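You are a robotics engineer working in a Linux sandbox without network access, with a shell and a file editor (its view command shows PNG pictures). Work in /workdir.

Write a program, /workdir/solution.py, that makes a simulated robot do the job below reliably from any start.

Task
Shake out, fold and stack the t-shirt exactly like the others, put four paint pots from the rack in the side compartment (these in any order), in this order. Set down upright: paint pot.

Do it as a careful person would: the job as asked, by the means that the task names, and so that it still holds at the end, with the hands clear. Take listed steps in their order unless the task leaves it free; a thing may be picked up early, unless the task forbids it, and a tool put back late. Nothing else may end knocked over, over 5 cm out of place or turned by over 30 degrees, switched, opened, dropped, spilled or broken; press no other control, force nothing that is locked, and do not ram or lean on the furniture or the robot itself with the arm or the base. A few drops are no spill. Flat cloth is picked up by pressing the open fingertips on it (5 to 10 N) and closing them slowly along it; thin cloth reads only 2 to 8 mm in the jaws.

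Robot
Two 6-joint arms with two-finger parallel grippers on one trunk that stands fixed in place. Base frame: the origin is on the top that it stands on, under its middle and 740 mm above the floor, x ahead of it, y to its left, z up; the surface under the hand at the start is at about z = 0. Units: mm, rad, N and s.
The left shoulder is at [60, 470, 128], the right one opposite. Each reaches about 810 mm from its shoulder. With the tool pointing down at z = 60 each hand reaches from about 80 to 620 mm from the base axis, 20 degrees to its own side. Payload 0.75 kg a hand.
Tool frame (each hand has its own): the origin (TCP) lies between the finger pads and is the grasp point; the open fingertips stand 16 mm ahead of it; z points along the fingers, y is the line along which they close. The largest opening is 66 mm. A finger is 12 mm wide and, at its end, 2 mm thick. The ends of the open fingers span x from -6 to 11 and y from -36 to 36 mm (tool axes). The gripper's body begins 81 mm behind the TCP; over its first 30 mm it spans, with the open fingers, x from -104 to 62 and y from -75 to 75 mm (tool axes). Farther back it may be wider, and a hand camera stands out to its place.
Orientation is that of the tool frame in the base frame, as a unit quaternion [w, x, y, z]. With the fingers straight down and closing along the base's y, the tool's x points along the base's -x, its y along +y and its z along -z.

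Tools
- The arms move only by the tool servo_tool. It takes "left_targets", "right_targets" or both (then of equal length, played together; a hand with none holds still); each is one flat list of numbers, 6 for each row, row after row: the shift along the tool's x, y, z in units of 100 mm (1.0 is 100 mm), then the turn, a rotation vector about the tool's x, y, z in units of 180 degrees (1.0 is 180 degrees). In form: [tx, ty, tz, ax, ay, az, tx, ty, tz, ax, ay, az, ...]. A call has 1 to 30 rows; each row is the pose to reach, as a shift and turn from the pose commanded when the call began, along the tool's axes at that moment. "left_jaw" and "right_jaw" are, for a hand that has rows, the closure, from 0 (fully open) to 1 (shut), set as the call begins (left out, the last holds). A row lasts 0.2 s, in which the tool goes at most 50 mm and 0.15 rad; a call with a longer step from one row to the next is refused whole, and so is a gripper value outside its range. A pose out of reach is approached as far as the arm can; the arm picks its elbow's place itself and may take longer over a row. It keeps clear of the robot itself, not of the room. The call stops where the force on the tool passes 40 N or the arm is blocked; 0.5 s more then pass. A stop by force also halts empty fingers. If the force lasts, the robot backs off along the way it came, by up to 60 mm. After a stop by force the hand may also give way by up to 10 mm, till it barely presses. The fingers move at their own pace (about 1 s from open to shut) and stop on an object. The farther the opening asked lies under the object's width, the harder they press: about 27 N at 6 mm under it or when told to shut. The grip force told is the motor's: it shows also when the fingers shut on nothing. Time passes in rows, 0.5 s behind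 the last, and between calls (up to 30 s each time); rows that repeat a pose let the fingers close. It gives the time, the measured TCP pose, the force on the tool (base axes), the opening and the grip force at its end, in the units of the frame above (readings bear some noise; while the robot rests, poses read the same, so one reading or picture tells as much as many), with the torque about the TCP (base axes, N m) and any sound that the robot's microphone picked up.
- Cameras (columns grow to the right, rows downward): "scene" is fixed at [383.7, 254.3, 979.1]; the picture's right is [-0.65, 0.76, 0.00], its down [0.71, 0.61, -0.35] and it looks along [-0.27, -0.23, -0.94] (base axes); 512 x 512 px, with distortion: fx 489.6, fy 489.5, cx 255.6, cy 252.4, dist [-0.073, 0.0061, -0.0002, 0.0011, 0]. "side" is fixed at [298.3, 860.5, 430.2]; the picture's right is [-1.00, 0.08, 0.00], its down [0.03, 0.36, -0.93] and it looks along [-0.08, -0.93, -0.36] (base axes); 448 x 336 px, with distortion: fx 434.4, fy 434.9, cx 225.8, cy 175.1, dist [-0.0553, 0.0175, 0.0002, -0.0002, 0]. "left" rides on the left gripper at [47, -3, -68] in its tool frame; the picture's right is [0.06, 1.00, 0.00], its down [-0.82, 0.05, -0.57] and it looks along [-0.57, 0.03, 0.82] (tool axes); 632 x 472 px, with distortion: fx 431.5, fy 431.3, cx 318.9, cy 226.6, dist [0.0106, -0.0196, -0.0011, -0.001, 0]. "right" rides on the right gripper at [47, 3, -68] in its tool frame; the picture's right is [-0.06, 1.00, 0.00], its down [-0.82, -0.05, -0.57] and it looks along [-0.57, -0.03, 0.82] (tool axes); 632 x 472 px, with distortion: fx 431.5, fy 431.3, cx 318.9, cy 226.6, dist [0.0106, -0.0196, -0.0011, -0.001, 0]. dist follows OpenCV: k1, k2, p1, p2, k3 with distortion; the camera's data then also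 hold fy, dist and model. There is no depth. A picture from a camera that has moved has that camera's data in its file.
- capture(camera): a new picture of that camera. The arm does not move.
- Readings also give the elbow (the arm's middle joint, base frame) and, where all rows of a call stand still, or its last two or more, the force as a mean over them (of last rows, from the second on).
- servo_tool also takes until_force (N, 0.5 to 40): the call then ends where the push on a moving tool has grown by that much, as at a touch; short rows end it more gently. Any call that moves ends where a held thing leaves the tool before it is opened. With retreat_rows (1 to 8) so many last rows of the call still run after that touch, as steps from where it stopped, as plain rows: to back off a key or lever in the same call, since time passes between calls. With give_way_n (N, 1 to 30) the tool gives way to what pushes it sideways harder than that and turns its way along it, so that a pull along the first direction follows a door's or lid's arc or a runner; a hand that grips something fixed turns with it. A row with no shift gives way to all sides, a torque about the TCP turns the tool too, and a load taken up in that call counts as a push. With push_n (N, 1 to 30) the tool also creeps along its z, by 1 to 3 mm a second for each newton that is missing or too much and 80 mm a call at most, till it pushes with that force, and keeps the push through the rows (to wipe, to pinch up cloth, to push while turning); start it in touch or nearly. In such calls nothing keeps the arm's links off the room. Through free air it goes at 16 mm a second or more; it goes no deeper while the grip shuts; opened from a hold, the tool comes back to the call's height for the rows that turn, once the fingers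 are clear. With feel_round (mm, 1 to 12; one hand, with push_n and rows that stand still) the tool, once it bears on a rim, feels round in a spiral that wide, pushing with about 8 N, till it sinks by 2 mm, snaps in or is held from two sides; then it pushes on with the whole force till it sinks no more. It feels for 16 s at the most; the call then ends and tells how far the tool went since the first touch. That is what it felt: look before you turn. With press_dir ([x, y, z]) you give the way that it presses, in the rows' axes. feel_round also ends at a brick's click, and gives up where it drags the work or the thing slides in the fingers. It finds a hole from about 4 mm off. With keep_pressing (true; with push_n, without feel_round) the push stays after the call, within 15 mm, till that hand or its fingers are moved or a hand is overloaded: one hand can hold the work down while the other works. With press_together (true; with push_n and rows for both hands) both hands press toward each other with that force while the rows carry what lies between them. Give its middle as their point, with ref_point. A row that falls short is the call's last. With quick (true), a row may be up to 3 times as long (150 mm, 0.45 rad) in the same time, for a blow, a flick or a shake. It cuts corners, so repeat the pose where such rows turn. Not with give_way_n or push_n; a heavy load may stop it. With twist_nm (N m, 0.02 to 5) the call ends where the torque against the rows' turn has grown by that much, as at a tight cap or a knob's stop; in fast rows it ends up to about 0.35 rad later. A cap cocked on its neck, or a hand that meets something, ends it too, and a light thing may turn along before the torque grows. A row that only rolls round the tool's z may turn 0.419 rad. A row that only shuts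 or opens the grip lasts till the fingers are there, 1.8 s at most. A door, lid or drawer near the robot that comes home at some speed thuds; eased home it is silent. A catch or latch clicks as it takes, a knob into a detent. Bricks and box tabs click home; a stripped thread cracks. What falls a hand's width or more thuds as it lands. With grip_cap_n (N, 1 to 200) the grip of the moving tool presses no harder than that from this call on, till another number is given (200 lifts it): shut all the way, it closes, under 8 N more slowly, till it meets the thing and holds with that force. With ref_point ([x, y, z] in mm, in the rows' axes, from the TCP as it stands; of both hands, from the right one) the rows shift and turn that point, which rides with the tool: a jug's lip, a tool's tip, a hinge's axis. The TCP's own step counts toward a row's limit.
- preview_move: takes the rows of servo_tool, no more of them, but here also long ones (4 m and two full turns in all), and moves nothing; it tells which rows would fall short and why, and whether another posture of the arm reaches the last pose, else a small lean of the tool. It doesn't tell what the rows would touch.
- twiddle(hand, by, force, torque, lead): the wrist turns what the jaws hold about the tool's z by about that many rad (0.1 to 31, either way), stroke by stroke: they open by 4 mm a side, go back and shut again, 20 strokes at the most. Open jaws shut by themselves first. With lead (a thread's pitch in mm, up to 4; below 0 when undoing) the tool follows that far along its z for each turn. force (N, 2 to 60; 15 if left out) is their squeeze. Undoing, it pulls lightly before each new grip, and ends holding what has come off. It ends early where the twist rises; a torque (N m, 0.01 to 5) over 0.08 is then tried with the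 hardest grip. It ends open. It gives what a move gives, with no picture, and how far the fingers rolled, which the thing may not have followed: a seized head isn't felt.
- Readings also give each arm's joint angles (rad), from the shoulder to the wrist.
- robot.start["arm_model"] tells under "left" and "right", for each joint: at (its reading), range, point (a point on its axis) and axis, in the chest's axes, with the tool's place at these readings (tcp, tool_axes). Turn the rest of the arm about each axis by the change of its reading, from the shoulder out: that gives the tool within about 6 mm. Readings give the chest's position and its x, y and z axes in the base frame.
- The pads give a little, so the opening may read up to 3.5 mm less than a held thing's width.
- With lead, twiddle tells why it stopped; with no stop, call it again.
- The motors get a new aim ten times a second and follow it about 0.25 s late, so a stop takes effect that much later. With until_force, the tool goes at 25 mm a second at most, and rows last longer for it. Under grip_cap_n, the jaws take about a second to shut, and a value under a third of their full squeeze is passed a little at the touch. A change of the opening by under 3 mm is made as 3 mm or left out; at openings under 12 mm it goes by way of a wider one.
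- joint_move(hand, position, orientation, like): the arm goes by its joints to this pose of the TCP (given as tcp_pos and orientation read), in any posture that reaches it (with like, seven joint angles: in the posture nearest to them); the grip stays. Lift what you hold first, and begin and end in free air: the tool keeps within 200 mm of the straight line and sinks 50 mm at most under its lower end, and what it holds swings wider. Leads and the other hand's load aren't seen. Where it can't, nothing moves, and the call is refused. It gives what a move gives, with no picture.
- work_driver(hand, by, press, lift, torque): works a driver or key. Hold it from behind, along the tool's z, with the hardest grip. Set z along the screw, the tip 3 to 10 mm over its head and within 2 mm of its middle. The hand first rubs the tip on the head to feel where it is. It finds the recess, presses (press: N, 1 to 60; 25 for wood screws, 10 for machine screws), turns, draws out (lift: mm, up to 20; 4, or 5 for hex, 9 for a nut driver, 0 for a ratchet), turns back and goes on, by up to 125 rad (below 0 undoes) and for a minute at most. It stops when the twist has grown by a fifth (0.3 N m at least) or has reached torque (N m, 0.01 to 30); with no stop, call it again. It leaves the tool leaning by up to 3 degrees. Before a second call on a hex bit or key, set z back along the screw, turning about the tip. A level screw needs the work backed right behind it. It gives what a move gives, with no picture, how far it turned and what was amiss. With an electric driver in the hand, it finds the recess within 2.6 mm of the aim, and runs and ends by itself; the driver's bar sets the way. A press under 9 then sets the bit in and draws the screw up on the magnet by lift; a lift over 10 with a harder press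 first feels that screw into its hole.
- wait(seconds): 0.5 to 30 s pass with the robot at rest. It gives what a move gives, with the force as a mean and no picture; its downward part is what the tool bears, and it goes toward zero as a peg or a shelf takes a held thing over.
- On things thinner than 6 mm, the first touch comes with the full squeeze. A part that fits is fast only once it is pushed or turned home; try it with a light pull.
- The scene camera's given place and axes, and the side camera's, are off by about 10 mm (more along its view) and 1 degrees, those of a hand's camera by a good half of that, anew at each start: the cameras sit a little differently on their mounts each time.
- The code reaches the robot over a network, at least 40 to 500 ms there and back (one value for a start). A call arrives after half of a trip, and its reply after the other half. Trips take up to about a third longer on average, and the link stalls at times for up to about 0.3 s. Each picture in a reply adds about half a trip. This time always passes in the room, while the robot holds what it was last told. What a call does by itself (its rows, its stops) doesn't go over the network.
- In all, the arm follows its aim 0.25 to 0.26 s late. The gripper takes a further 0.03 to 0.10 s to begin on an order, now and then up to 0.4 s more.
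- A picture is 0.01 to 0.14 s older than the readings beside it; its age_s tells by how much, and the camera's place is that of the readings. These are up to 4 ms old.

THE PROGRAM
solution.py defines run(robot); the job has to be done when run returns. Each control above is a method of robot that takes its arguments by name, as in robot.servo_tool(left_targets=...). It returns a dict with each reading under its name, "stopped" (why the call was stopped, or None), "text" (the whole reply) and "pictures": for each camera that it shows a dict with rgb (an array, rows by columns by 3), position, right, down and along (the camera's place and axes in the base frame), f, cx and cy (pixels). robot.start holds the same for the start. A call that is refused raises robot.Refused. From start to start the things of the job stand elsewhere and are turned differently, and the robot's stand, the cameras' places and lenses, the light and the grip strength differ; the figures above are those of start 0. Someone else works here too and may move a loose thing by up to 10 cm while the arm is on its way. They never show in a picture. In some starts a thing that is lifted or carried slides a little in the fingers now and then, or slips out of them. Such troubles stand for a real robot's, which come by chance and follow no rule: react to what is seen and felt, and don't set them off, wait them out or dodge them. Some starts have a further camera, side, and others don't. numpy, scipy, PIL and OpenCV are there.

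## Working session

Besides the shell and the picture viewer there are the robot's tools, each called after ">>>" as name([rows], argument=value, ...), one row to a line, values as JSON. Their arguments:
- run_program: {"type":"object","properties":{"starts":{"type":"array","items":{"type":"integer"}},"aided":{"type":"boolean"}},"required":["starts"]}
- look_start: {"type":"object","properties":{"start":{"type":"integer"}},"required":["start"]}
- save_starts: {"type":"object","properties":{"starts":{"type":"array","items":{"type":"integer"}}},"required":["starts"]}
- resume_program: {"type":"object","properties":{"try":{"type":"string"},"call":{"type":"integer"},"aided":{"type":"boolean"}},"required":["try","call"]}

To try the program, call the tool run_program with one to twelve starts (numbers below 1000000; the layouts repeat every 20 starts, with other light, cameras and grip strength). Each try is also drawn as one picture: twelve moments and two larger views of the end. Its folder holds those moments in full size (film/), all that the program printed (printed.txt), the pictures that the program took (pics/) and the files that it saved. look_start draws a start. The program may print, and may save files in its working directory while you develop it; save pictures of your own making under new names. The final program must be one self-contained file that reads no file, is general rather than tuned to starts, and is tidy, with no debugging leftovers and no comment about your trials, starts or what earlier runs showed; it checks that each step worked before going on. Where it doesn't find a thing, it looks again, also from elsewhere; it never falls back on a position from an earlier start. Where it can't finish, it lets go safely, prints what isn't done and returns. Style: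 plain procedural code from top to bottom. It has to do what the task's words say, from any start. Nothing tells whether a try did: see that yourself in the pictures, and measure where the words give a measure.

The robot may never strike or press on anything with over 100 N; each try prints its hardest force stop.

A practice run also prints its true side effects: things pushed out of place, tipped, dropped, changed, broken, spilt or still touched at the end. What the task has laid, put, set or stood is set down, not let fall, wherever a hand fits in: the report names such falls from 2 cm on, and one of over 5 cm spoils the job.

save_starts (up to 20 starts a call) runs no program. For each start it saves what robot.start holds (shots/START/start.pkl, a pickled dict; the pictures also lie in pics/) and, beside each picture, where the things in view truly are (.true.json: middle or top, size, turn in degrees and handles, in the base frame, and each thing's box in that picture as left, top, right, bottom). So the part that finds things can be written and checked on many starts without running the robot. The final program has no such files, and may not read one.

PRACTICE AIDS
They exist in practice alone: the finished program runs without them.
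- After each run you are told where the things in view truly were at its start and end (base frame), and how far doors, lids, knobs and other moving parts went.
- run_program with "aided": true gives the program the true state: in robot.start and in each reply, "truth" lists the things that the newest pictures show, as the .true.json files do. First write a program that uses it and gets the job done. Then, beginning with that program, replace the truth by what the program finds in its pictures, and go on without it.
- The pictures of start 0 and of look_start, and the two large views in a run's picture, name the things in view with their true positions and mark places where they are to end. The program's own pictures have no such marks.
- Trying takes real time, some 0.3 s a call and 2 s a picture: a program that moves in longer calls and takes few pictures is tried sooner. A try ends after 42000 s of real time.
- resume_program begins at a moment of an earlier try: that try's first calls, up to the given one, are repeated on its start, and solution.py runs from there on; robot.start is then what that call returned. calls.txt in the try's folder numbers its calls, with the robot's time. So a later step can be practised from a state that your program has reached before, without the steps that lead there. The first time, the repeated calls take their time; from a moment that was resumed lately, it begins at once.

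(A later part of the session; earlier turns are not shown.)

```bash
cd /workdir && wc -l parts/*.py && cat parts/a_head.py parts/b_cam.py
```

```text
   64 parts/a_head.py
   93 parts/b_cam.py
  205 parts/c_shirt.py
  106 parts/d_box.py
  174 parts/e_motion.py
  170 parts/f_cloth.py
  150 parts/g_spread.py
   92 parts/h_fold.py
  112 parts/i_pots.py
   40 parts/z_run.py
 1206 total
"""Shake out, fold and stack the t-shirt, then put the four paint pots in the side compartment.

Lengths are in mm in the base frame, headings in degrees from +x toward +y.
"""
import re

import cv2
import numpy as np
from scipy import ndimage
from scipy.optimize import least_squares
from scipy.spatial.transform import Rotation
import sys; sys.path.insert(0, '/workdir'); import dbg; from dbg import log  # DBG

HANDS = ("left", "right")
SHOULDER = {"left": np.array([60.0, 470, 128]), "right": np.array([60.0, -470, 128])}
TABLE_EDGE = 560

state = {"reading": {}, "command": {}, "goal": {}}


class Setback(Exception):
    """A step did not go as planned."""


# ---------------------------------------------------------------- plane geometry

def unit(vector):
    return vector / max(np.linalg.norm(vector), 1e-9)


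def heading(vector):
    return np.degrees(np.arctan2(vector[1], vector[0]))


def toward(angle):
    return np.array([np.cos(np.radians(angle)), np.sin(np.radians(angle))])


def wrap(angle, period=360):
    return (angle + period / 2) % period - period / 2


def azimuth(hand, point):
    return heading(np.asarray(point)[:2] - SHOULDER[hand][:2])


def radius(hand, point):
    return np.linalg.norm(np.asarray(point)[:2] - SHOULDER[hand][:2])


def axes(angle):
    """Rows: the direction across a heading (to its right) and the direction along it."""
    return np.array([toward(angle - 90), toward(angle)])


def placed(frame, points):
    """Base-frame places of (across, along) points of a frame (x, y, heading)."""
    return frame[:2] + np.asarray(points, float) @ axes(frame[2])


def local(frame, points):
    return (points - frame[:2]) @ axes(frame[2]).T


# ---------------------------------------------------------------- cameras

CELL = 2.0
GRID = np.stack(np.meshgrid(np.arange(-160, 660, CELL), np.arange(-440, 860, CELL), indexing="ij"), -1)
PLATE_RADIUS, PLATE_TOP = 102.3, 8.0


def at_height(points, z):
    return np.concatenate([points, np.full(np.shape(points)[:-1] + (1,), z)], -1)


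def project(camera, points):
    offset = points - camera["position"]
    depth = np.maximum(offset @ camera["along"], 1.0)
    x, y = offset @ camera["right"] / depth, offset @ camera["down"] / depth
    k1, k2, p1, p2, k3 = camera["dist"]
    r2 = np.minimum(x * x + y * y, 1.5)
    gain = 1 + k1 * r2 + k2 * r2 ** 2 + k3 * r2 ** 3
    u = x * gain + 2 * p1 * x * y + p2 * (r2 + 2 * x * x)
    v = y * gain + p1 * (r2 + 2 * y * y) + 2 * p2 * x * y
    return np.stack([camera["f"] * u + camera["cx"], camera["fy"] * v + camera["cy"]], -1)


def unproject(camera, pixels, z):
    matrix = np.array([[camera["f"], 0, camera["cx"]], [0, camera["fy"], camera["cy"]], [0, 0, 1]])
    pixels = np.asarray(pixels, float).reshape(-1, 1, 2)
    flat = cv2.undistortPoints(pixels, matrix, np.asarray(camera["dist"], float))[:, 0]
    rays = flat[:, :1] * camera["right"] + flat[:, 1:] * camera["down"] + camera["along"]
    return (camera["position"] + rays * (z - camera["position"][2]) / rays[:, 2:])[:, :2]


def corrected(camera, fix):
    """The camera shifted by fix[:3] and turned by the rotation vector fix[3:]."""
    turn = Rotation.from_rotvec(fix[3:]).as_matrix()
    turned = {name: turn @ camera[name] for name in ("right", "down", "along")}
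    return {**camera, **turned, "position": camera["position"] + fix[:3]}


def sample(camera, image, points, outside=np.nan):
    pixels = project(camera, points)
    return ndimage.map_coordinates(image, [pixels[..., 1], pixels[..., 0]], order=1, cval=outside)


def on_grid(image, points):
    index = (points - GRID[0, 0]) / CELL
    return ndimage.map_coordinates(image, np.moveaxis(index, -1, 0), order=1, mode="nearest")


def softened(gap, scale):
    """Residuals whose squares make a loss that tolerates outliers."""
    return np.sign(gap) * np.sqrt(np.log1p((gap / scale) ** 2))


def signed_distance(mask):
    return ndimage.distance_transform_edt(~mask) - ndimage.distance_transform_edt(mask)


def calibrate_scene(camera):
    """The scene camera's mounting error, from the rims of the arms' octagonal base plates."""
    light = np.log(camera["rgb"].astype(float).mean(2) + 10)
    angles = np.radians(np.repeat([-135, -90, -45, 0, 45, 90, 135], 9))
    normal = np.c_[np.cos(angles), np.sin(angles), 0 * angles]
    tangent = np.c_[-np.sin(angles), np.cos(angles), 0 * angles]
    octagon = PLATE_RADIUS * normal + np.tile(np.linspace(-32, 32, 9), 7)[:, None] * tangent
    rims = [octagon + [x, y, PLATE_TOP] for x, y, _ in SHOULDER.values()]
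    shifts = np.array([[x, y, 0.0] for x in range(-70, 71, 2) for y in range(-70, 71, 2)])
    scores = []
    for rim in rims:
        at = rim + shifts[:, None]
        step = np.nan_to_num(sample(camera, light, at + 3 * normal) - sample(camera, light, at - 3 * normal))
        scores.append(np.clip(step, -0.5, 0.5).sum(1).reshape(71, 71))
    support = [ndimage.maximum_filter(score, 25) for score in scores]
    guess = np.vstack([rims[k] + shifts[np.argmax(scores[k] + support[1 - k])] for k in (0, 1)])
    rim, normal = np.vstack(rims), np.vstack([normal, normal])
    reach = np.arange(-6, 6.01, 0.25)
    fix = np.zeros(6)
    for scale in (3.0, 1.0, 1.0):
        seen = corrected(camera, fix)
        level = sample(seen, light, guess[:, None] + reach[:, None] * normal[:, None])
        good = level[:, -1] - level[:, 0] > 0.4
        rise = np.clip(np.diff(np.exp(level[good]), axis=1), 0, None) ** 2
        offset = rise @ (reach[1:] - 0.125) / rise.sum(1)
        pixels = project(seen, guess[good] + offset[:, None] * normal[good])

        def misfit(trial):
            gap = (unproject(corrected(camera, trial), pixels, PLATE_TOP) - rim[good, :2]) * normal[good, :2]
            return np.r_[softened(gap.sum(1), scale), trial[:3] / [8, 8, 14], trial[3:] / np.radians(0.8)]

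        fix = least_squares(misfit, fix, x_scale=[10] * 3 + [0.01] * 3).x
        guess = rim
    return fix
```

```bash
cd /workdir && cat parts/c_shirt.py
```

```text
# ---------------------------------------------------------------- seeing the shirt

# The flat shirt in its own frame: across, and along from the middle of the neck toward the hem.
HALF = np.array([[174, 455], [180, 175], [216, 175], [273, 83], [57, -13], [30, 0]], float)
OUTLINE = np.vstack([HALF, HALF[::-1] * [-1, 1]])
HEM, SLEEVE = HALF[0], HALF[3]
CLOTH_TOP = 4.0
HUES = {"green": (128, 28), "blue": (228, 22), "yellow": (54, 12), "red": (0, 15)}


def is_cloth(rgb):
    red, green, blue = np.moveaxis(cv2.GaussianBlur(rgb, (3, 3), 0.6).astype(float), -1, 0)
    return (green - red > 0.25 * green + 4) & (blue - red > 0.2 * green) & (green > 0.85 * blue)


def colour_mask(camera, colour):
    """The pixels that have this colour, once the pale things in view are made grey."""
    rgb = camera["rgb"].astype(np.float32)
    pale = np.median(rgb[(rgb.min(2) > 0.7 * rgb.max(2)) & (rgb.max(2) > 80)], axis=0)
    hue, saturation, value = np.moveaxis(cv2.cvtColor(rgb / pale, cv2.COLOR_RGB2HSV), -1, 0)
    middle, spread = HUES[colour]
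    return (np.abs(wrap(hue - middle)) < spread) & (saturation > 0.33) & (value > 0.25)


def classify(camera):
    """Per pixel: 1 for cloth, 0 where the dark robot hides the table, -1 for the rest."""
    cloth = ndimage.binary_opening(is_cloth(camera["rgb"]))
    light = camera["rgb"].mean(2)
    dark = ndimage.binary_opening((light < 0.5 * np.percentile(light, 70)) & ~cloth, iterations=3)
    return np.where(ndimage.binary_dilation(dark, iterations=3), 0.0, np.where(cloth, 1.0, -1.0))


def from_above(camera, labels):
    return sample(camera, labels, at_height(GRID, CLOTH_TOP), outside=0.0)


def area(mask):
    return mask.sum() * CELL ** 2


def largest(mask):
    parts, count = ndimage.label(mask)
    return parts == 1 + np.argmax(np.bincount(parts.ravel(), minlength=count + 2)[1:])


def silhouette(view):
    """The loose shirt's cells in a view from above, with its print filled in."""
    cloth = (view > 0.02) & (GRID[..., 1] > -20)
    return largest(ndimage.binary_fill_holes(ndimage.binary_closing(cloth, iterations=3)))


def with_print(mask, yellow):
    """The silhouette without the notch that the print makes where it meets an edge."""
    if not mask.any():
        return mask
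    hull = filled(cv2.convexHull(np.argwhere(mask).astype(np.int32))[:, 0], mask.shape)
    middle = largest(ndimage.binary_opening(yellow & hull & (GRID[..., 1] > 70), iterations=3))
    return ndimage.binary_fill_holes(mask | (hull & (CELL * ndimage.distance_transform_edt(~middle) < 42) & middle.any()))


def rim_of(mask, known):
    """Points on the mask's edge, where that edge is really seen."""
    edge = mask & ~ndimage.binary_erosion(mask)
    return GRID[edge & ndimage.binary_erosion(known, iterations=4)]


def register(camera, labels, rim):
    """A hand camera corrected so that it sees the shirt's edge where the scene camera does."""
    if len(rim) < 60:
        return camera
    points = at_height(rim[::3], CLOTH_TOP)
    distance = signed_distance(ndimage.binary_fill_holes(labels > 0))
    hidden = ndimage.binary_dilation(labels == 0, iterations=3).astype(float)

    def gaps(fix):
        trial = corrected(camera, fix)
        unseen = sample(trial, hidden, points, outside=1.0) > 0.5
        return np.where(unseen, 8.0, sample(trial, distance, points, outside=0.0))

    def misfit(fix, scale):
        return np.r_[0.3 * softened(gaps(fix), scale), fix[:3] / 7, fix[3:] / np.radians(3)]

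    turns = np.radians(np.arange(-6, 6.1, 1.5))
    fix = min((np.r_[0, 0, 0, a, b, c] for a in turns for b in turns for c in turns),
              key=lambda trial: np.sum(misfit(trial, 10) ** 2))
    for scale in (6, 2):
        fix = least_squares(misfit, fix, x_scale=[10] * 3 + [0.01] * 3, args=(scale,)).x
    state["last_fix"] = fix  # DBG
    return corrected(camera, fix)


def combine(scene, hand):
    """From two cameras: the shirt's cells, the cells seen at all, and whether the print shows."""
    view = from_above(scene, classify(scene))
    known = ndimage.binary_erosion(ndimage.binary_closing(view != 0), iterations=2)
    labels = classify(hand)
    other = from_above(register(hand, labels, rim_of(silhouette(view), known)), labels)
    both = np.where(known, view, other)
    mask = with_print(silhouette(both), from_above(scene, colour_mask(scene, "yellow") * 1.0) > 0.5)
    state["print"] = area(mask & (both < -0.5))  # DBG
    return mask, known | ndimage.binary_closing(other != 0), area(mask & (both < -0.5)) > 900


def cut(polygon, normal, limit):
    """The polygon without what lies farther than limit along normal."""
    kept = []
    for a, b in zip(polygon, np.roll(polygon, -1, axis=0)):
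        over_a, over_b = a @ normal - limit, b @ normal - limit
        if over_a <= 0:
            kept.append(a)
        if over_a * over_b < 0:
            kept.append(a + (b - a) * over_a / (over_a - over_b))
    return np.array(kept)


def filled(polygon, shape):
    """A mask of a polygon given in cell units."""
    corners = np.round(16 * polygon[:, ::-1]).astype(np.int32)
    return cv2.fillPoly(np.zeros(shape, np.uint8), [corners], 1, shift=4) > 0


def traced(polygon):
    """Evenly spaced points round a polygon."""
    closed = np.vstack([polygon, polygon[0]])
    length = np.r_[0, np.cumsum(np.linalg.norm(np.diff(closed, axis=0), axis=1))]
    steps = np.arange(0, length[-1], 8)
    return np.c_[np.interp(steps, length, closed[:, 0]), np.interp(steps, length, closed[:, 1])]


def refine(mask, known, points, frame):
    """The frame near the given one that lays the points best on the silhouette's edge."""
    distance = CELL * signed_distance(mask)
    points = points[on_grid(known.astype(float), placed(frame, points)) > 0.5]
    for scale in (12, 4):
        frame = least_squares(lambda trial: softened(on_grid(distance, placed(trial, points)), scale),
                              frame, x_scale=[4, 4, 1]).x
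    return frame


def match(mask, known, polygon):
    """How well a polygon can cover the silhouette (overlap over union), and its frame."""
    size, half = 4 * CELL, 48
    coarse = np.pad(np.where(mask, 1.0, -1.0 * known)[::4, ::4], half, constant_values=-1).astype(np.float32)
    middle = (polygon.min(0) + polygon.max(0)) / 2
    best = (-np.inf, None)
    for angle in range(0, 360, 5):
        kernel = filled((polygon - middle) @ axes(angle) / size + half, (2 * half + 1,) * 2)
        _, score, _, (column, row) = cv2.minMaxLoc(cv2.matchTemplate(coarse, kernel.astype(np.float32), cv2.TM_CCORR))
        if score > best[0]:
            best = (score, np.r_[GRID[4 * row, 4 * column] - middle @ axes(angle), angle])
    frame = refine(mask, known, traced(polygon), best[1])
    model = filled((placed(frame, polygon) - GRID[0, 0]) / CELL, mask.shape)
    return (model & mask).sum() / max((mask | (model & known)).sum(), 1), frame


DIAGONAL = np.array([0.640, 0.769])
SHAPES = {
    "flat": OUTLINE,
    "by the sleeves": cut(OUTLINE, np.array([0.0, -1.0]), -105),
    "by sleeve +1": cut(OUTLINE, DIAGONAL, 225),
    "by sleeve -1": cut(OUTLINE, DIAGONAL * [-1, 1], 225),
}
LEAST_FIT = {"flat": 0.76, "by the sleeves": 0.81, "by sleeve +1": 0.83, "by sleeve -1": 0.83}


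def recognise(mask, known):
    """The name and frame of the known shape that the silhouette has; both are None if it has none."""
    if area(mask) < 85000:
        return None, None
    names = ["flat"] if area(mask) > 127000 else ["by sleeve +1", "by sleeve -1"]
    fits = {name: match(mask, known, SHAPES[name]) for name in names + ["by the sleeves"]}
    name = max(fits, key=lambda name: fits[name][0] - LEAST_FIT[name])
    log('   fits', {n: round(f[0], 2) for n, f in fits.items()})  # DBG
    return (name, fits[name][1]) if fits[name][0] > LEAST_FIT[name] else (None, None)


def extent(mask, frame, axis, places):
    """The silhouette's two edges along one axis of a frame, near these places on the other axis."""
    points = local(frame, GRID[mask])
    bands = [points[np.abs(points[:, 1 - axis] - place) < 5, axis] for place in places]
    if not all(len(band) for band in bands):
        raise Setback("the shirt is not where it was laid")
    return np.array([[band.min(), band.max()] for band in bands])


def squared(mask, frame):
    """The frame at the middle of the shirt's straight lower edge, square to it, near a frame that is roughly so."""
    places = np.array([-130, -110, -90, -70, 70, 90, 110, 130])
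    slope, offset = np.polyfit(places, extent(mask, frame, 1, places)[:, 1], 1)
    frame = np.r_[placed(frame, [0, offset]), frame[2] + np.degrees(np.arctan(slope))]
    frame[:2] = placed(frame, [extent(mask, frame, 0, [-15, -25, -35]).mean(), 0])
    return frame


def hem_frame(mask, frame):
    """The frame at the middle of the hem if the shirt's body lies flat with its hem toward the robot, else None."""
    if abs(wrap(frame[2] - 180)) > 22:
        return None
    frame = squared(mask, frame)
    widths = np.diff(extent(mask, frame, 0, np.arange(-200, -70, 30))).ravel()
    hem = extent(mask, frame, 1, np.arange(-130, 131, 20))[:, 1]
    log('   body', frame, np.int32(widths), np.int32(hem), np.int32(extent(mask, frame, 0, [-240])[0]))  # DBG
    return frame if np.abs(widths - 345).max() < 24 and np.abs(hem).max() < 14 else None
```

```bash
cd /workdir && cat parts/e_motion.py parts/f_cloth.py
```

```text
# ---------------------------------------------------------------- moving the arms
# A hand's goal is (x, y, z, yaw, lean, roll). It points down, tipped by lean toward its yaw and by roll
# to the right of that, and further outward if it has to be to reach.

PARK = {"left": (400, 660, 340, -106, 0, 0), "right": (280, -430, 280, 20, 0, 0)}
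TILTS = np.arange(0, 130, 0.5)


def call(name, **arguments):
    robot = state["robot"]
    try:
        reply = getattr(robot, name)(**arguments)
    except robot.Refused as refusal:
        for hand in HANDS:
            adopt_reading(hand)
        raise Setback(f"{name} was refused: {refusal}")
    state["reading"].update(reply)
    dbg.called(state, name, arguments, reply)  # DBG
    return reply


def look(camera):
    picture = call("capture", camera=camera)["pictures"][camera]
    return corrected(picture, state["scene_fix"]) if camera == "scene" else picture


def tcp(hand):
    return np.array(state["reading"][hand + "_tcp_pos"], float)


def tool_axes(hand):
    return Rotation.from_quat(np.roll(state["reading"][hand + "_orientation"], -1)).as_matrix()


def force(hand):
    return np.array(state["reading"][hand + "_contact_force"], float)


def opening(hand):
    return state["reading"][hand + "_gripper_width"]


def holds_cloth(hand):
    return 0.8 < opening(hand) < 22


def adopt_reading(hand):
    """Makes the measured pose the commanded one, as the robot itself does after a stop."""
    turn = tool_axes(hand)
    axis = np.cross(turn[:, 2], [0, 0, -1.0])
    upright = Rotation.from_rotvec(unit(axis) * np.arctan2(np.linalg.norm(axis), -turn[2, 2])).as_matrix() @ turn
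    outward = azimuth(hand, tcp(hand))
    state["command"][hand] = (tcp(hand), turn)
    state["goal"][hand] = np.r_[tcp(hand), outward + wrap(heading(-upright[:, 0]) - outward), 0, 0]


def tipped(tilts, angle):
    return Rotation.from_rotvec(np.radians(np.reshape(tilts, (-1, 1))) * np.r_[toward(angle - 90), 0]).as_matrix()


def pose(hand, goal):
    """The pose to command for a goal: raised by the arm's sag, with the least tilt that the arm needs."""
    place = goal[:3] + [0, 0, 21 * min(1, (radius(hand, goal) / 620) ** 2)]
    down = Rotation.from_euler("z", goal[3], degrees=True).as_matrix() @ np.diag([-1.0, 1, -1])
    inward = np.interp(radius(hand, goal), [150, 215], [17, 0])
    down = tipped(goal[5], goal[3] - 90)[0] @ tipped(goal[4], goal[3])[0] @ down
    turns = tipped(TILTS - inward, azimuth(hand, goal)) @ down
    wrist = place - 200 * turns[:, :, 2] - SHOULDER[hand]
    stretch, level = np.linalg.norm(wrist, axis=1), np.linalg.norm(wrist[:, :2], axis=1) + 1e-6
    rise = np.arctan2(wrist[:, 2], level) - np.arccos(np.clip(stretch / 606, 0, 1))
    forearm = np.c_[wrist[:, :2] * (np.cos(rise) / level)[:, None], np.sin(rise)]
    bend = np.degrees(np.arccos(np.clip((forearm * turns[:, :, 2]).sum(1), -1, 1)))
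    excess = np.maximum(stretch - 590, bend - 118)
    if excess.min() > 10: log('  !! out of reach', hand, np.round(goal), round(excess.min()))  # DBG
    return place, turns[np.argmax(excess <= max(0, excess.min() + 1))]


def play(paths, jaws=None, **options):
    """Sends lists of poses as rows; jaws are openings in mm."""
    for first in range(0, len(next(iter(paths.values()))), 30):
        arguments = dict(options)
        for hand, path in paths.items():
            origin, basis = state["command"][hand]
            rows = [np.r_[basis.T @ (place - origin) / 100, Rotation.from_matrix(basis.T @ turn).as_rotvec() / np.pi]
                    for place, turn in path[first:first + 30]]
            arguments[hand + "_targets"] = np.ravel(rows).tolist()
            state["command"][hand] = path[first:first + 30][-1]
            if jaws and hand in jaws:
                arguments[hand + "_jaw"] = max(0.0, 1 - jaws[hand] / 66)
        reply = call("servo_tool", **arguments)
        shortfalls = [float(gap) for gap in re.findall(r"short by ([\d.]+) mm", reply["text"])]
        if shortfalls: log('  !! short', shortfalls)  # DBG
        if reply["stopped"] or max(shortfalls, default=0) > 20:
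            for hand in paths:
                adopt_reading(hand)
            raise Setback(reply["stopped"] or "a pose was out of reach")


def between(first, second, share):
    swing = Rotation.from_matrix(first[1].T @ second[1]).as_rotvec()
    return first[0] + (second[0] - first[0]) * share, first[1] @ Rotation.from_rotvec(swing * share).as_matrix()


def paced(paths, step):
    """The paths resampled together, so that no row shifts by more than step or turns too far."""
    cost = 1e-9
    for path in paths.values():
        places, turns = np.array([p for p, _ in path]), Rotation.from_matrix([t for _, t in path])
        cost = np.maximum(cost, np.linalg.norm(np.diff(places, axis=0), axis=1) / step)
        cost = np.maximum(cost, (turns[:-1].inv() * turns[1:]).magnitude() / 0.14)
    total = np.r_[0, np.cumsum(cost)]
    marks = np.interp(np.linspace(0, total[-1], int(np.ceil(total[-1])) + 1)[1:], total, np.arange(len(total)))
    indices = np.minimum(marks.astype(int), len(total) - 2)
    return {hand: [between(path[i], path[i + 1], mark - i) for mark, i in zip(marks, indices)]
            for hand, path in paths.items()}


def go(ways, jaws=None, step=48):
    """Moves the hands through equally many goals each; angles that are left out stay."""
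    paths = {}
    for hand, way in ways.items():
        paths[hand] = [state["command"][hand]]
        for point in way:
            start = state["goal"][hand]
            end = np.r_[point, start[len(point):]]
            place, turn = pose(hand, start)
            shift = paths[hand][-1][0] - place
            swing = Rotation.from_matrix(turn.T @ paths[hand][-1][1]).as_rotvec()
            for share in np.linspace(0, 1, 13)[1:]:
                place, turn = pose(hand, start + (end - start) * share)
                paths[hand].append((place + shift * (1 - share), turn @ Rotation.from_rotvec(swing * (1 - share)).as_matrix()))
            state["goal"][hand] = end
    play(paced(paths, step), jaws)


def grip(jaws, **options):
    play({hand: [state["command"][hand]] for hand in jaws}, jaws, **options)


def jump(hand, goal):
    """Goes by the joints, which also clears any offset that a stop has left in the command."""
    goal = state["goal"][hand] = np.array(goal, float)
    place, turn = state["command"][hand] = pose(hand, goal)
    like = list(state["reading"][hand + "_joint angles"])
    like[4], like[6] = 0.0, float(np.radians(goal[3] - azimuth(hand, goal)))
    orientation = np.roll(Rotation.from_matrix(turn).as_quat(), 1)
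    if call("joint_move", hand=hand, position=place.tolist(), orientation=orientation.tolist(), like=like)["stopped"]:
        adopt_reading(hand)
        raise Setback(f"the {hand} arm was stopped")


def park():
    if any(np.abs(state["goal"][hand] - PARK[hand]).max() > 1 or opening(hand) < 60 for hand in HANDS):
        go({hand: [PARK[hand]] for hand in HANDS}, jaws=dict.fromkeys(HANDS, 66))
        for hand in HANDS:
            jump(hand, PARK[hand])


def press(places):
    """From just above these TCP places, lowers each hand till it bears on what is below."""
    rest = {hand: min(force(hand)[2], 4) for hand in places}
    give = {hand: 0.15 + 3 * (radius(hand, place) / 1000) ** 2 for hand, place in places.items()}
    ways = {hand: [place - (tcp(hand) - state["goal"][hand][:3]) - [0, 0, 4 * give[hand] - 1]]
            for hand, place in places.items()}
    for _ in range(6):
        go(ways, step=20)
        push = {hand: force(hand)[2] - rest[hand] for hand in places}
        log('   press', *[(h, np.round(tcp(h) - places[h], 1).tolist(), round(push[h], 1)) for h in places])  # DBG
        ways = {hand: [state["goal"][hand][:3] - [0, 0, np.clip((7 - push[hand]) * give[hand], 2, 10)]]
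                for hand in places if push[hand] < 4}
        if not ways:
            break


# ---------------------------------------------------------------- handling cloth

def survey():
    """Parks the hands and looks at the shirt on the table."""
    park()
    mask, known, face_up = combine(look("scene"), look("left"))
    state["bare"] = known & ~mask
    return mask, known, face_up


def cloth_on_table():
    """The cells where the scene camera sees cloth beside the box just now."""
    scene = look("scene")
    return ndimage.binary_opening((from_above(scene, classify(scene)) > 0.5) & (GRID[..., 1] > 0), iterations=2)


def check_unmoved():
    """Makes sure that no cloth lies where the last survey saw none."""
    if "bare" in state:
        new = area(ndimage.binary_opening(state.pop("bare") & cloth_on_table(), iterations=4))
        log('   changed', new)  # DBG
        if new > 3000:
            raise Setback("the shirt has been moved")


def can_pinch(hand, points):
    distance = np.linalg.norm(points - SHOULDER[hand][:2], axis=-1)
    clear_of_mast = points[..., 0] > (52 if hand == "right" else -40)
    return (distance > 150) & (distance < 745) & (points[..., 0] < TABLE_EDGE - 22) & clear_of_mast


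def reachable_spot(hand, mask, spot, tolerance=35):
    """The spot, or a place on the cloth near it if the hand cannot pinch there; None if there is none."""
    if can_pinch(hand, spot):
        return spot
    distance = np.linalg.norm(GRID - spot, axis=-1)
    good = (CELL * ndimage.distance_transform_edt(mask) >= 10) & can_pinch(hand, GRID) & (distance < tolerance)
    return GRID[good][np.argmin(distance[good])] if good.any() else None


def inside_tip(mask, tip, inset=17):
    cells = GRID[mask]
    return tip + inset * unit(cells[np.linalg.norm(cells - tip, axis=1) < 45].mean(0) - tip)


def corner_spot(mask, frame, point, outward):
    """A place to pinch just inside the silhouette's corner, near a point of the shirt's frame."""
    cells = GRID[mask]
    distance = np.linalg.norm(cells - placed(frame, point), axis=1)
    cells = cells[distance < max(55, distance.min() + 25)]
    return inside_tip(mask, cells[np.argmax(local(frame, cells) @ outward)], 19)


def aimed(hand, spot, yaw=None):
    """A pinch at a spot; a hand that has to tilt far keeps its yaw outward, so that both fingers touch."""
    outward = azimuth(hand, spot)
    if yaw is None:
        return (*spot, outward, 0)
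    freedom = np.interp(radius(hand, spot), [180, 220, 570, 650], [10, 90, 90, 0])
    return (*spot, outward + np.clip(wrap(yaw - outward, 180), -freedom, freedom), 0)


def pinch(spots, width=38, height=0.0, slide=None):
    """Presses the open fingertips on the cloth at each (x, y, yaw, lean) and closes them."""
    places, widths = {}, width if isinstance(width, dict) else dict.fromkeys(spots, width)
    for hand, (x, y, yaw, lean) in spots.items():
        turn = pose(hand, np.array([x, y, height + 18, yaw, lean, 0]))[1]
        places[hand] = np.array([x, y, height + 3 + 8 * abs(turn[2, 0])]) - turn @ [2.5, 0, 16]
    go({hand: [(*place[:2], max(state["goal"][hand][2], place[2] + 70), *spots[hand][2:]),
               place + [0, 0, 70], place + [0, 0, 22]] for hand, place in places.items()}, widths)
    check_unmoved()
    for _ in range(2):
        press(places)
        if slide:
            go({hand: [state["goal"][hand][:3] + np.r_[slide[hand], 0]] for hand in places}, dict.fromkeys(places, 0), step=7)
        grip(dict.fromkeys(places, 0))
        places = {hand: place for hand, place in places.items() if not holds_cloth(hand)}
        if not places:
            return
        log('   MISSED', list(places))  # DBG
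        go({hand: [place + [0, 0, 45]] for hand, place in places.items()})
        grip({hand: widths[hand] + 10 for hand in places})
        go({hand: [place + [0, 0, 22]] for hand, place in places.items()})
    raise Setback("the fingers did not catch the cloth")


def check_held(*hands):
    if not all(holds_cloth(hand) for hand in hands):
        raise Setback("the shirt slipped from the fingers")


def shake(*hands, depth=80):
    strokes = [depth, 0, depth, 0, 0]
    play({hand: [(state["command"][hand][0] - [0, 0, stroke], state["command"][hand][1]) for stroke in strokes]
          for hand in hands}, quick=True)
    check_held(*hands)


def let_go(*hands, brush=(0, 0), width=42):
    """Opens the hands and draws them back, after brushing the pinched tuft flat if asked to."""
    grip(dict.fromkeys(hands, width))
    ways = {}
    for hand in hands:
        place = state["goal"][hand][:3] + np.r_[brush, 0]
        back = place - 35 * state["command"][hand][1][:, 2]
        ways[hand] = [place, back + [0, 0, 15], back + [0, 0, 110]]
    go(ways)


def hold_line():
    """The heading, the distance and the downward slope from the right hand to the left one."""
    line = state["goal"]["left"][:3] - state["goal"]["right"][:3]
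    span = np.linalg.norm(line)
    return 90 + wrap(heading(line) - 90), span, -np.degrees(np.arcsin(line[2] / span))


def carry(*stations, step=48):
    """Moves both hands as one. A station is the right hand's x, y, z and the hold line; its slope may be left out."""
    now = np.r_[state["goal"]["right"][:3], hold_line()]
    spin = {hand: state["goal"][hand][3] - now[3] for hand in HANDS}
    ways = {hand: [] for hand in HANDS}
    for station in stations:
        station = np.r_[station, 0.0][:6]
        turning = np.abs(station - now)[[3, 5]].max()
        for x, y, z, angle, span, slope in np.linspace(now, station, 2 + int(turning / 15))[1:]:
            level, drop = span * toward(slope)
            for hand, place in (("right", (x, y, z)), ("left", (*([x, y] + level * toward(angle)), z - drop))):
                outward = azimuth(hand, place)
                ways[hand].append((*place, np.clip(spin[hand] + angle, outward - 166, outward + 166)))
        now = station
    go(ways, step=step)
    check_held(*HANDS)


HANG = {"left": (215, 130, 640, -20, 0), "right": (260, 130, 590, 60, 0)}
TRAIL = {"left": [(215, 130, 560), (330, 670, 45)], "right": [(270, 165, 480), (290, 215, 50)]}


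def withdraw(hand):
    """Opens a hand, lifts it and parks it."""
    x, y, z = state["goal"][hand][:3]
    grip({hand: 50})
    if z < 170:
        back = np.array([x, y]) - 40 * toward(azimuth(hand, (x, y))) * (radius(hand, (x, y)) > 600)
        go({hand: [(*back, z + 110)]})
    go({hand: [PARK[hand]]})
    jump(hand, PARK[hand])


def recover():
    """After a setback: lays down on the free table whatever cloth is still held, and parks both hands."""
    for _ in range(4):
        try:
            holders = [hand for hand in HANDS if holds_cloth(hand)]
            aloft = [hand for hand in holders if tcp(hand)[2] > 75 or tcp(hand)[1] < 50]
            keeper = aloft[0] if aloft else None
            for hand in HANDS:
                if hand != keeper:
                    withdraw(hand)
            if keeper:
                x, y, z = state["goal"][keeper][:3]
                inward = SHOULDER[keeper][:2] + toward(azimuth(keeper, (x, y))) * np.clip(radius(keeper, (x, y)), 300, 600)
                go({keeper: [(*inward, max(z, 600)), HANG[keeper], *TRAIL[keeper]]})
                withdraw(keeper)
            return
        except Setback as setback:
            log('  RECOVER', setback)  # DBG
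            continue
```

```bash
cd /workdir && cat parts/g_spread.py parts/z_run.py
```

```text
# ---------------------------------------------------------------- shaking out

WHOLE_SIDES = {"flat": (-1, 1), "by the sleeves": (-1, 1), "by sleeve +1": (-1,), "by sleeve -1": (1,)}
# The right hand's x, y, z, with the hold line's heading and slope, while the shirt is laid by one side.
SIDE_LAY = [(505, 0, 515, 60, 0), (418, 125, 410, 58, 10), (237, 190, 265, 66, 12), (75, 245, 36, 62, 0)]


def sleeve_spot(mask, frame, side):
    return corner_spot(mask, frame, SLEEVE * [side, 1], [side, -0.3])


def upper_edge_spot(hand, mask, frame, side):
    """The outermost place just inside a sleeve's upper edge where the hand can pinch; None if there is none."""
    across, along = local(frame, GRID[mask]).T
    for reach in np.arange((side * across).max() - 15, 160, -10):
        spot = placed(frame, [side * (reach - 6), along[np.abs(side * across - reach) < 5].min() + 15])
        if can_pinch(hand, spot):
            return spot
    return None


def by_side(mask, frame, side):
    """Pinches for this side's sleeve in the right hand and its hem in the left; None if they cannot reach."""
    sleeve = reachable_spot("right", mask, sleeve_spot(mask, frame, side), 45)
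    hem = reachable_spot("left", mask, corner_spot(mask, frame, HEM * [side, 1], [side, 1]))
    if sleeve is None or hem is None:
        return None
    return {"right": aimed("right", sleeve), "left": aimed("left", hem, heading(hem - sleeve))}


def by_sleeves(mask, frame, side):
    """Pinches for this side's sleeve in the right hand and the other one in the left; None if they cannot reach."""
    right = reachable_spot("right", mask, sleeve_spot(mask, frame, side), 25)
    if right is None:
        right = upper_edge_spot("right", mask, frame, side)
    left = reachable_spot("left", mask, sleeve_spot(mask, frame, -side), 90)
    if right is None or left is None:
        return None
    return {"right": aimed("right", right), "left": aimed("left", left)}


def loose_tip(mask, last_hold):
    """The tip to lift next: the one farthest from the last hold, else the one that sticks out most."""
    edge = mask & ~ndimage.binary_erosion(mask)
    if last_hold is None:
        return GRID[edge][np.argmin(ndimage.gaussian_filter(mask * 1.0, 30 / CELL)[edge])]
    return GRID[edge][np.argmax(np.linalg.norm(GRID[edge] - last_hold, axis=1))]


def stretch_and_lay():
    """Pulls the shirt taut between both hands, shakes it and lays it down toward the table's edge."""
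    (x, y), (angle, span, _) = state["goal"]["right"][:2], hold_line()
    lift = [(max(x, 90), y, 200, angle, span - 10)]
    if angle > 110:
        lift = [(x, y, 170, angle, min(span, 400)), (x - 20, y, 330, angle, 320), (420, 90, 400, 95, 320)]
    carry(*lift, (150, 75, 420, 84, min(span, 510)))
    pulls = []
    while hold_line()[1] < 525 and (len(pulls) < 2 or pulls[-1] < pulls[0] + 4):
        carry((150, 75, 420, 84, hold_line()[1] + 20))
        pulls.append(-force("left")[:2] @ toward(84))
    log('   stretch', round(span), round(hold_line()[1]), np.array(pulls))  # DBG
    span = hold_line()[1] - 15
    carry((150, 75, 420, 84, span))
    shake(*HANDS)
    carry((150, 75, 380, 84, span), (504, max(state["wall"], 25) + 25, 42, 95, span), step=42)
    let_go(*HANDS)


def draw_out(mask, last_hold, both_hands):
    """Shakes the shirt by one tip and trails it over the table; with both hands, takes its far end too.

    Returns where the left hand let go."""
    spot = reachable_spot("left", mask, inside_tip(mask, loose_tip(mask, last_hold), 14), 500)
    if spot is None:
        raise Setback("the shirt is out of reach")
    pinch({"left": aimed("left", spot)})
    go({"left": [(*spot, 200), (260, 230, 450), HANG["left"]]})
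    shake("left", depth=100)
    go({"left": TRAIL["left"]})
    check_held("left")
    strip = cloth_on_table()
    end = inside_tip(strip, loose_tip(strip, tcp("left")[:2]), 16) if both_hands and strip.any() else None
    if end is not None: log('   far end', end, round(np.linalg.norm(end - tcp('left')[:2])), round(radius('right', end)))  # DBG
    if end is not None and can_pinch("right", end):
        pinch({"right": aimed("right", end)})
        stretch_and_lay()
    else:
        let_go("left")
    return tcp("left")[:2]


def lay_by_side():
    """Lifts the shirt by a sleeve and the hem below it, shakes it and draws it flat across the table."""
    (x, y), (angle, span, _) = state["goal"]["right"][:2], hold_line()
    log('   side hold', round(angle), round(span))  # DBG
    taut = min(span, 362)
    carry((x, y, 150, angle, span), (300, 105, 535, 80, taut))
    shake(*HANDS)
    shift = np.clip(state["wall"] - 45, -12, 10)
    path = [(x, y + shift, z, angle, taut, slope) for x, y, z, angle, slope in SIDE_LAY]
    carry(path[0])
    carry(*path[1:], step=42)
    let_go(*HANDS)


def next_move(mask, name, frame, face_up, last_move):
    """The move, the side for the right hand and the pinches that bring a known shape on; None if there is none.

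    The shirt keeps its face up if the right hand takes side -1, and is turned over if it takes side +1."""
    right_side = -1 if face_up else 1
    options = [(lay_by_side, side) for side in sorted(WHOLE_SIDES[name], key=lambda side: side != right_side)]
    sleeves = [(stretch_and_lay, right_side), (stretch_and_lay, -right_side)]
    if last_move is not stretch_and_lay and name != "by sleeve -1":
        options.insert(0, sleeves[0])
    for move, side in options + sleeves:
        pinches = (by_side if move is lay_by_side else by_sleeves)(mask, frame, side)
        if pinches:
            return move, side, pinches
    return None


def spread_shirt():
    """Works the shirt until it lies open and face up; returns its silhouette and the frame at its hem."""
    last_move, last_hold, turned_up = None, None, False
    for _ in range(14):
        try:
            mask, known, print_shows = survey()
            name, frame = recognise(mask, known)
            face_up = print_shows or (turned_up and name == "by the sleeves")
            log('ROUND', name, frame, 'area', area(mask), 'print', state['print'], 'up', face_up)  # DBG
            hem = hem_frame(mask, frame) if face_up and name in ("flat", "by the sleeves") else None
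            if hem is not None:
                return mask, hem
            choice = next_move(mask, name, frame, face_up, last_move) if name else None
            if choice:
                last_move, side, pinches = choice
                log('   move', last_move.__name__, side, {h: np.int32(p).tolist() for h, p in pinches.items()})  # DBG
                pinch(pinches)
                last_move()
                last_hold, turned_up = None, face_up == (side < 0)
            else:
                last_hold = draw_out(mask, last_hold, both_hands=last_move is not None)
                last_move, turned_up = draw_out, False
        except Setback as setback:
            log('SETBACK', setback)  # DBG
            recover()
            last_move, last_hold, turned_up = draw_out, None, False
    raise Setback("the shirt would not lie open")


# ---------------------------------------------------------------- the job

def prepare(robot):
    state["robot"] = robot
    state["reading"].update(robot.start)
    state["scene_fix"] = calibrate_scene(dbg.first_scene(robot))
    np.save('fix.npy', state["scene_fix"])  # DBG
    for hand in HANDS:
        adopt_reading(hand)
    for hand in HANDS:
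        jump(hand, PARK[hand])


def locate_box():
    """The frames of the box and of the pile in it."""
    park()
    scene = look("scene")
    pile = find_pile(scene)
    box = state["box"] = state["box"] if pile is None else find_box(scene, pile)
    state["wall"] = placed(box, [-BOX_HALF[0], 0])[1]
    log('BOX', box, 'pile', pile, 'wall', state['wall'])  # DBG
    return box, np.r_[placed(box, PILE_IN_BOX), box[2]]


def run(robot):
    prepare(robot)
    box, pile = locate_box()
    for _ in range(2):
        try:
            fold_in_half(*spread_shirt())
            half = measure_half()
            box, pile = locate_box()
            stack_shirt(*half, pile)
            park(); log('STACKED'); look('scene'); go({'right': [(200, -200, 330, 0, -6)]}); look('right')  # DBG
            break
        except Setback as setback:
            log('SETBACK', setback)  # DBG
            recover()
    log('missing', move_pots(box, pile))  # DBG
    park()
```

```bash
cd /workdir && cat parts/h_fold.py
```

```text
# ---------------------------------------------------------------- folding and stacking

LOWER_HALF = 239


def fold_in_half(mask, frame):
    """Lifts the shirt by the middle of both sides and draws it down again with its lower half underneath."""
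    places = np.arange(-200, -100, 15)
    low, high = np.array([-LOWER_HALF, 1]) @ np.polyfit(places, extent(mask, frame, 0, places), 1)
    right, left = placed(frame, [[low + 16, -LOWER_HALF], [high - 16, -LOWER_HALF]])
    log('  F hold', frame, right, left, round(radius('right', right)))  # DBG
    pinch({"right": aimed("right", right, frame[2] + 90), "left": aimed("left", left, frame[2] + 90)}, width=32)
    angle, span, _ = hold_line()
    span += 8
    carry((*right, 150, angle, span), (450, 115, 330, 84, span), step=36)
    shake(*HANDS, depth=45)
    peek()  # DBG
    carry((612, 58, 270, 86, span), (612, 58, 185, 86, span), step=36)
    peek()  # DBG
    carry((555, 115, 175, 86, span), (400, 128, 90, 85, span), (205, 138, 32, 84, span), step=36)
    let_go(*HANDS, width=32)


def measure_half():
    """The halved shirt's silhouette and the frame at the middle of its fold, if it was folded well."""
    mask, known, face_up = survey()
    frame = squared(mask, np.r_[GRID[mask].mean(0), 174])
    top = -extent(mask, frame, 1, [-165, -150, -104, -55, 0, 55, 104, 150, 165])[:, 0]
    width = np.diff(extent(mask, frame, 0, [-20])[0])[0]
    log('HALF', frame, face_up, state['print'], area(mask), round(width), np.int32(extent(mask, frame, 0, [-40, -100, -160, -200]).ravel()), np.int32(top), neck_offset(mask, frame))  # DBG
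    if not face_up or abs(width - 350) > 30 or top.max() > 275:
        raise Setback("the shirt was not folded in half")
    return mask, frame


def neck_offset(mask, frame):
    """How far across the frame the collar lies, from the two points at its sides."""
    places = np.arange(-110, 111, 2)
    top = extent(mask, frame, 1, places)[:, 0]

    def prominence(middle):
        return np.interp(middle + np.array([-75, -52, -30, 30, 52, 75]), places, top) @ [1, -2, 1, 1, -2, 1]

    return max(range(-30, 31), key=prominence)


def stack_shirt(mask, frame, pile):
    """Lifts the halved shirt by one fold line and lays it on the pile to and fro, which turns both sides under."""
    shoulder = neck_offset(mask, frame) - 101
    top, bottom = extent(mask, frame, 1, [shoulder])[0, 0], extent(mask, frame, 1, [-86])[0, 1]
    gather = np.clip(2 * (-top - 223) + 14, 26, 50)
    width = min(66, gather + 20)
    left, right = placed(frame, [[shoulder, top + width / 2 - 5], [-86, bottom - 19]])
    along = toward(frame[2])
    pinch({"right": (*right, azimuth("right", right) - 162, 0), "left": (*left, frame[2] - 270, 0)},
          width={"right": 28, "left": width}, slide={"right": 0 * along, "left": (gather + 5 - width / 2) * along})
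    angle, span, _ = hold_line()
    span += 8
    log('  P hold', shoulder, round(top), round(gather), opening('left'), opening('right'), right, left, round(span), round(np.linalg.norm(tcp('left') - tcp('right'))))  # DBG

    def station(left, right):
        """Each hand's distance in from the pile's near edge and its height over the pile."""
        aside, rise = np.subtract(right, left)
        length = np.sqrt(span ** 2 - aside ** 2 - rise ** 2)
        return (*placed(pile, [right[0] - PILE_HALF[0], length / 2 + 11]), PILE_TOP + right[1],
                pile[2] + 180 - heading([length, aside]), span, np.degrees(np.arcsin(rise / span)))

    carry((*right, 150, angle, span), (260, 150, 400, angle + 20, span), (330, 40, 450, 80, span), step=36)
    shake(*HANDS, depth=50)
    carry(station((-95, 400), (-95, 400)), step=36)
    peek()  # DBG
    carry(station((-8, 327), (52, 355)), step=30)
    peek()  # DBG
    carry(station((176, 164), (243, 208)), step=30)
    peek()  # DBG
    carry(station((85, 112), (108, 135)), station((22, 50), (24, 55)), station((24, 28), (24, 28)), step=30)
    peek()  # DBG
    let_go(*HANDS, width=30)


def closeup():  # DBG
    if state.get('pics'):  # DBG
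        look('left'); look('right')  # DBG


def peek():  # DBG
    if state.get('pics'):  # DBG
        look('scene')  # DBG
        try: state['robot'].capture(camera='side'); dbg.N[0] += 1  # DBG
        except state['robot'].Refused: pass  # DBG
```

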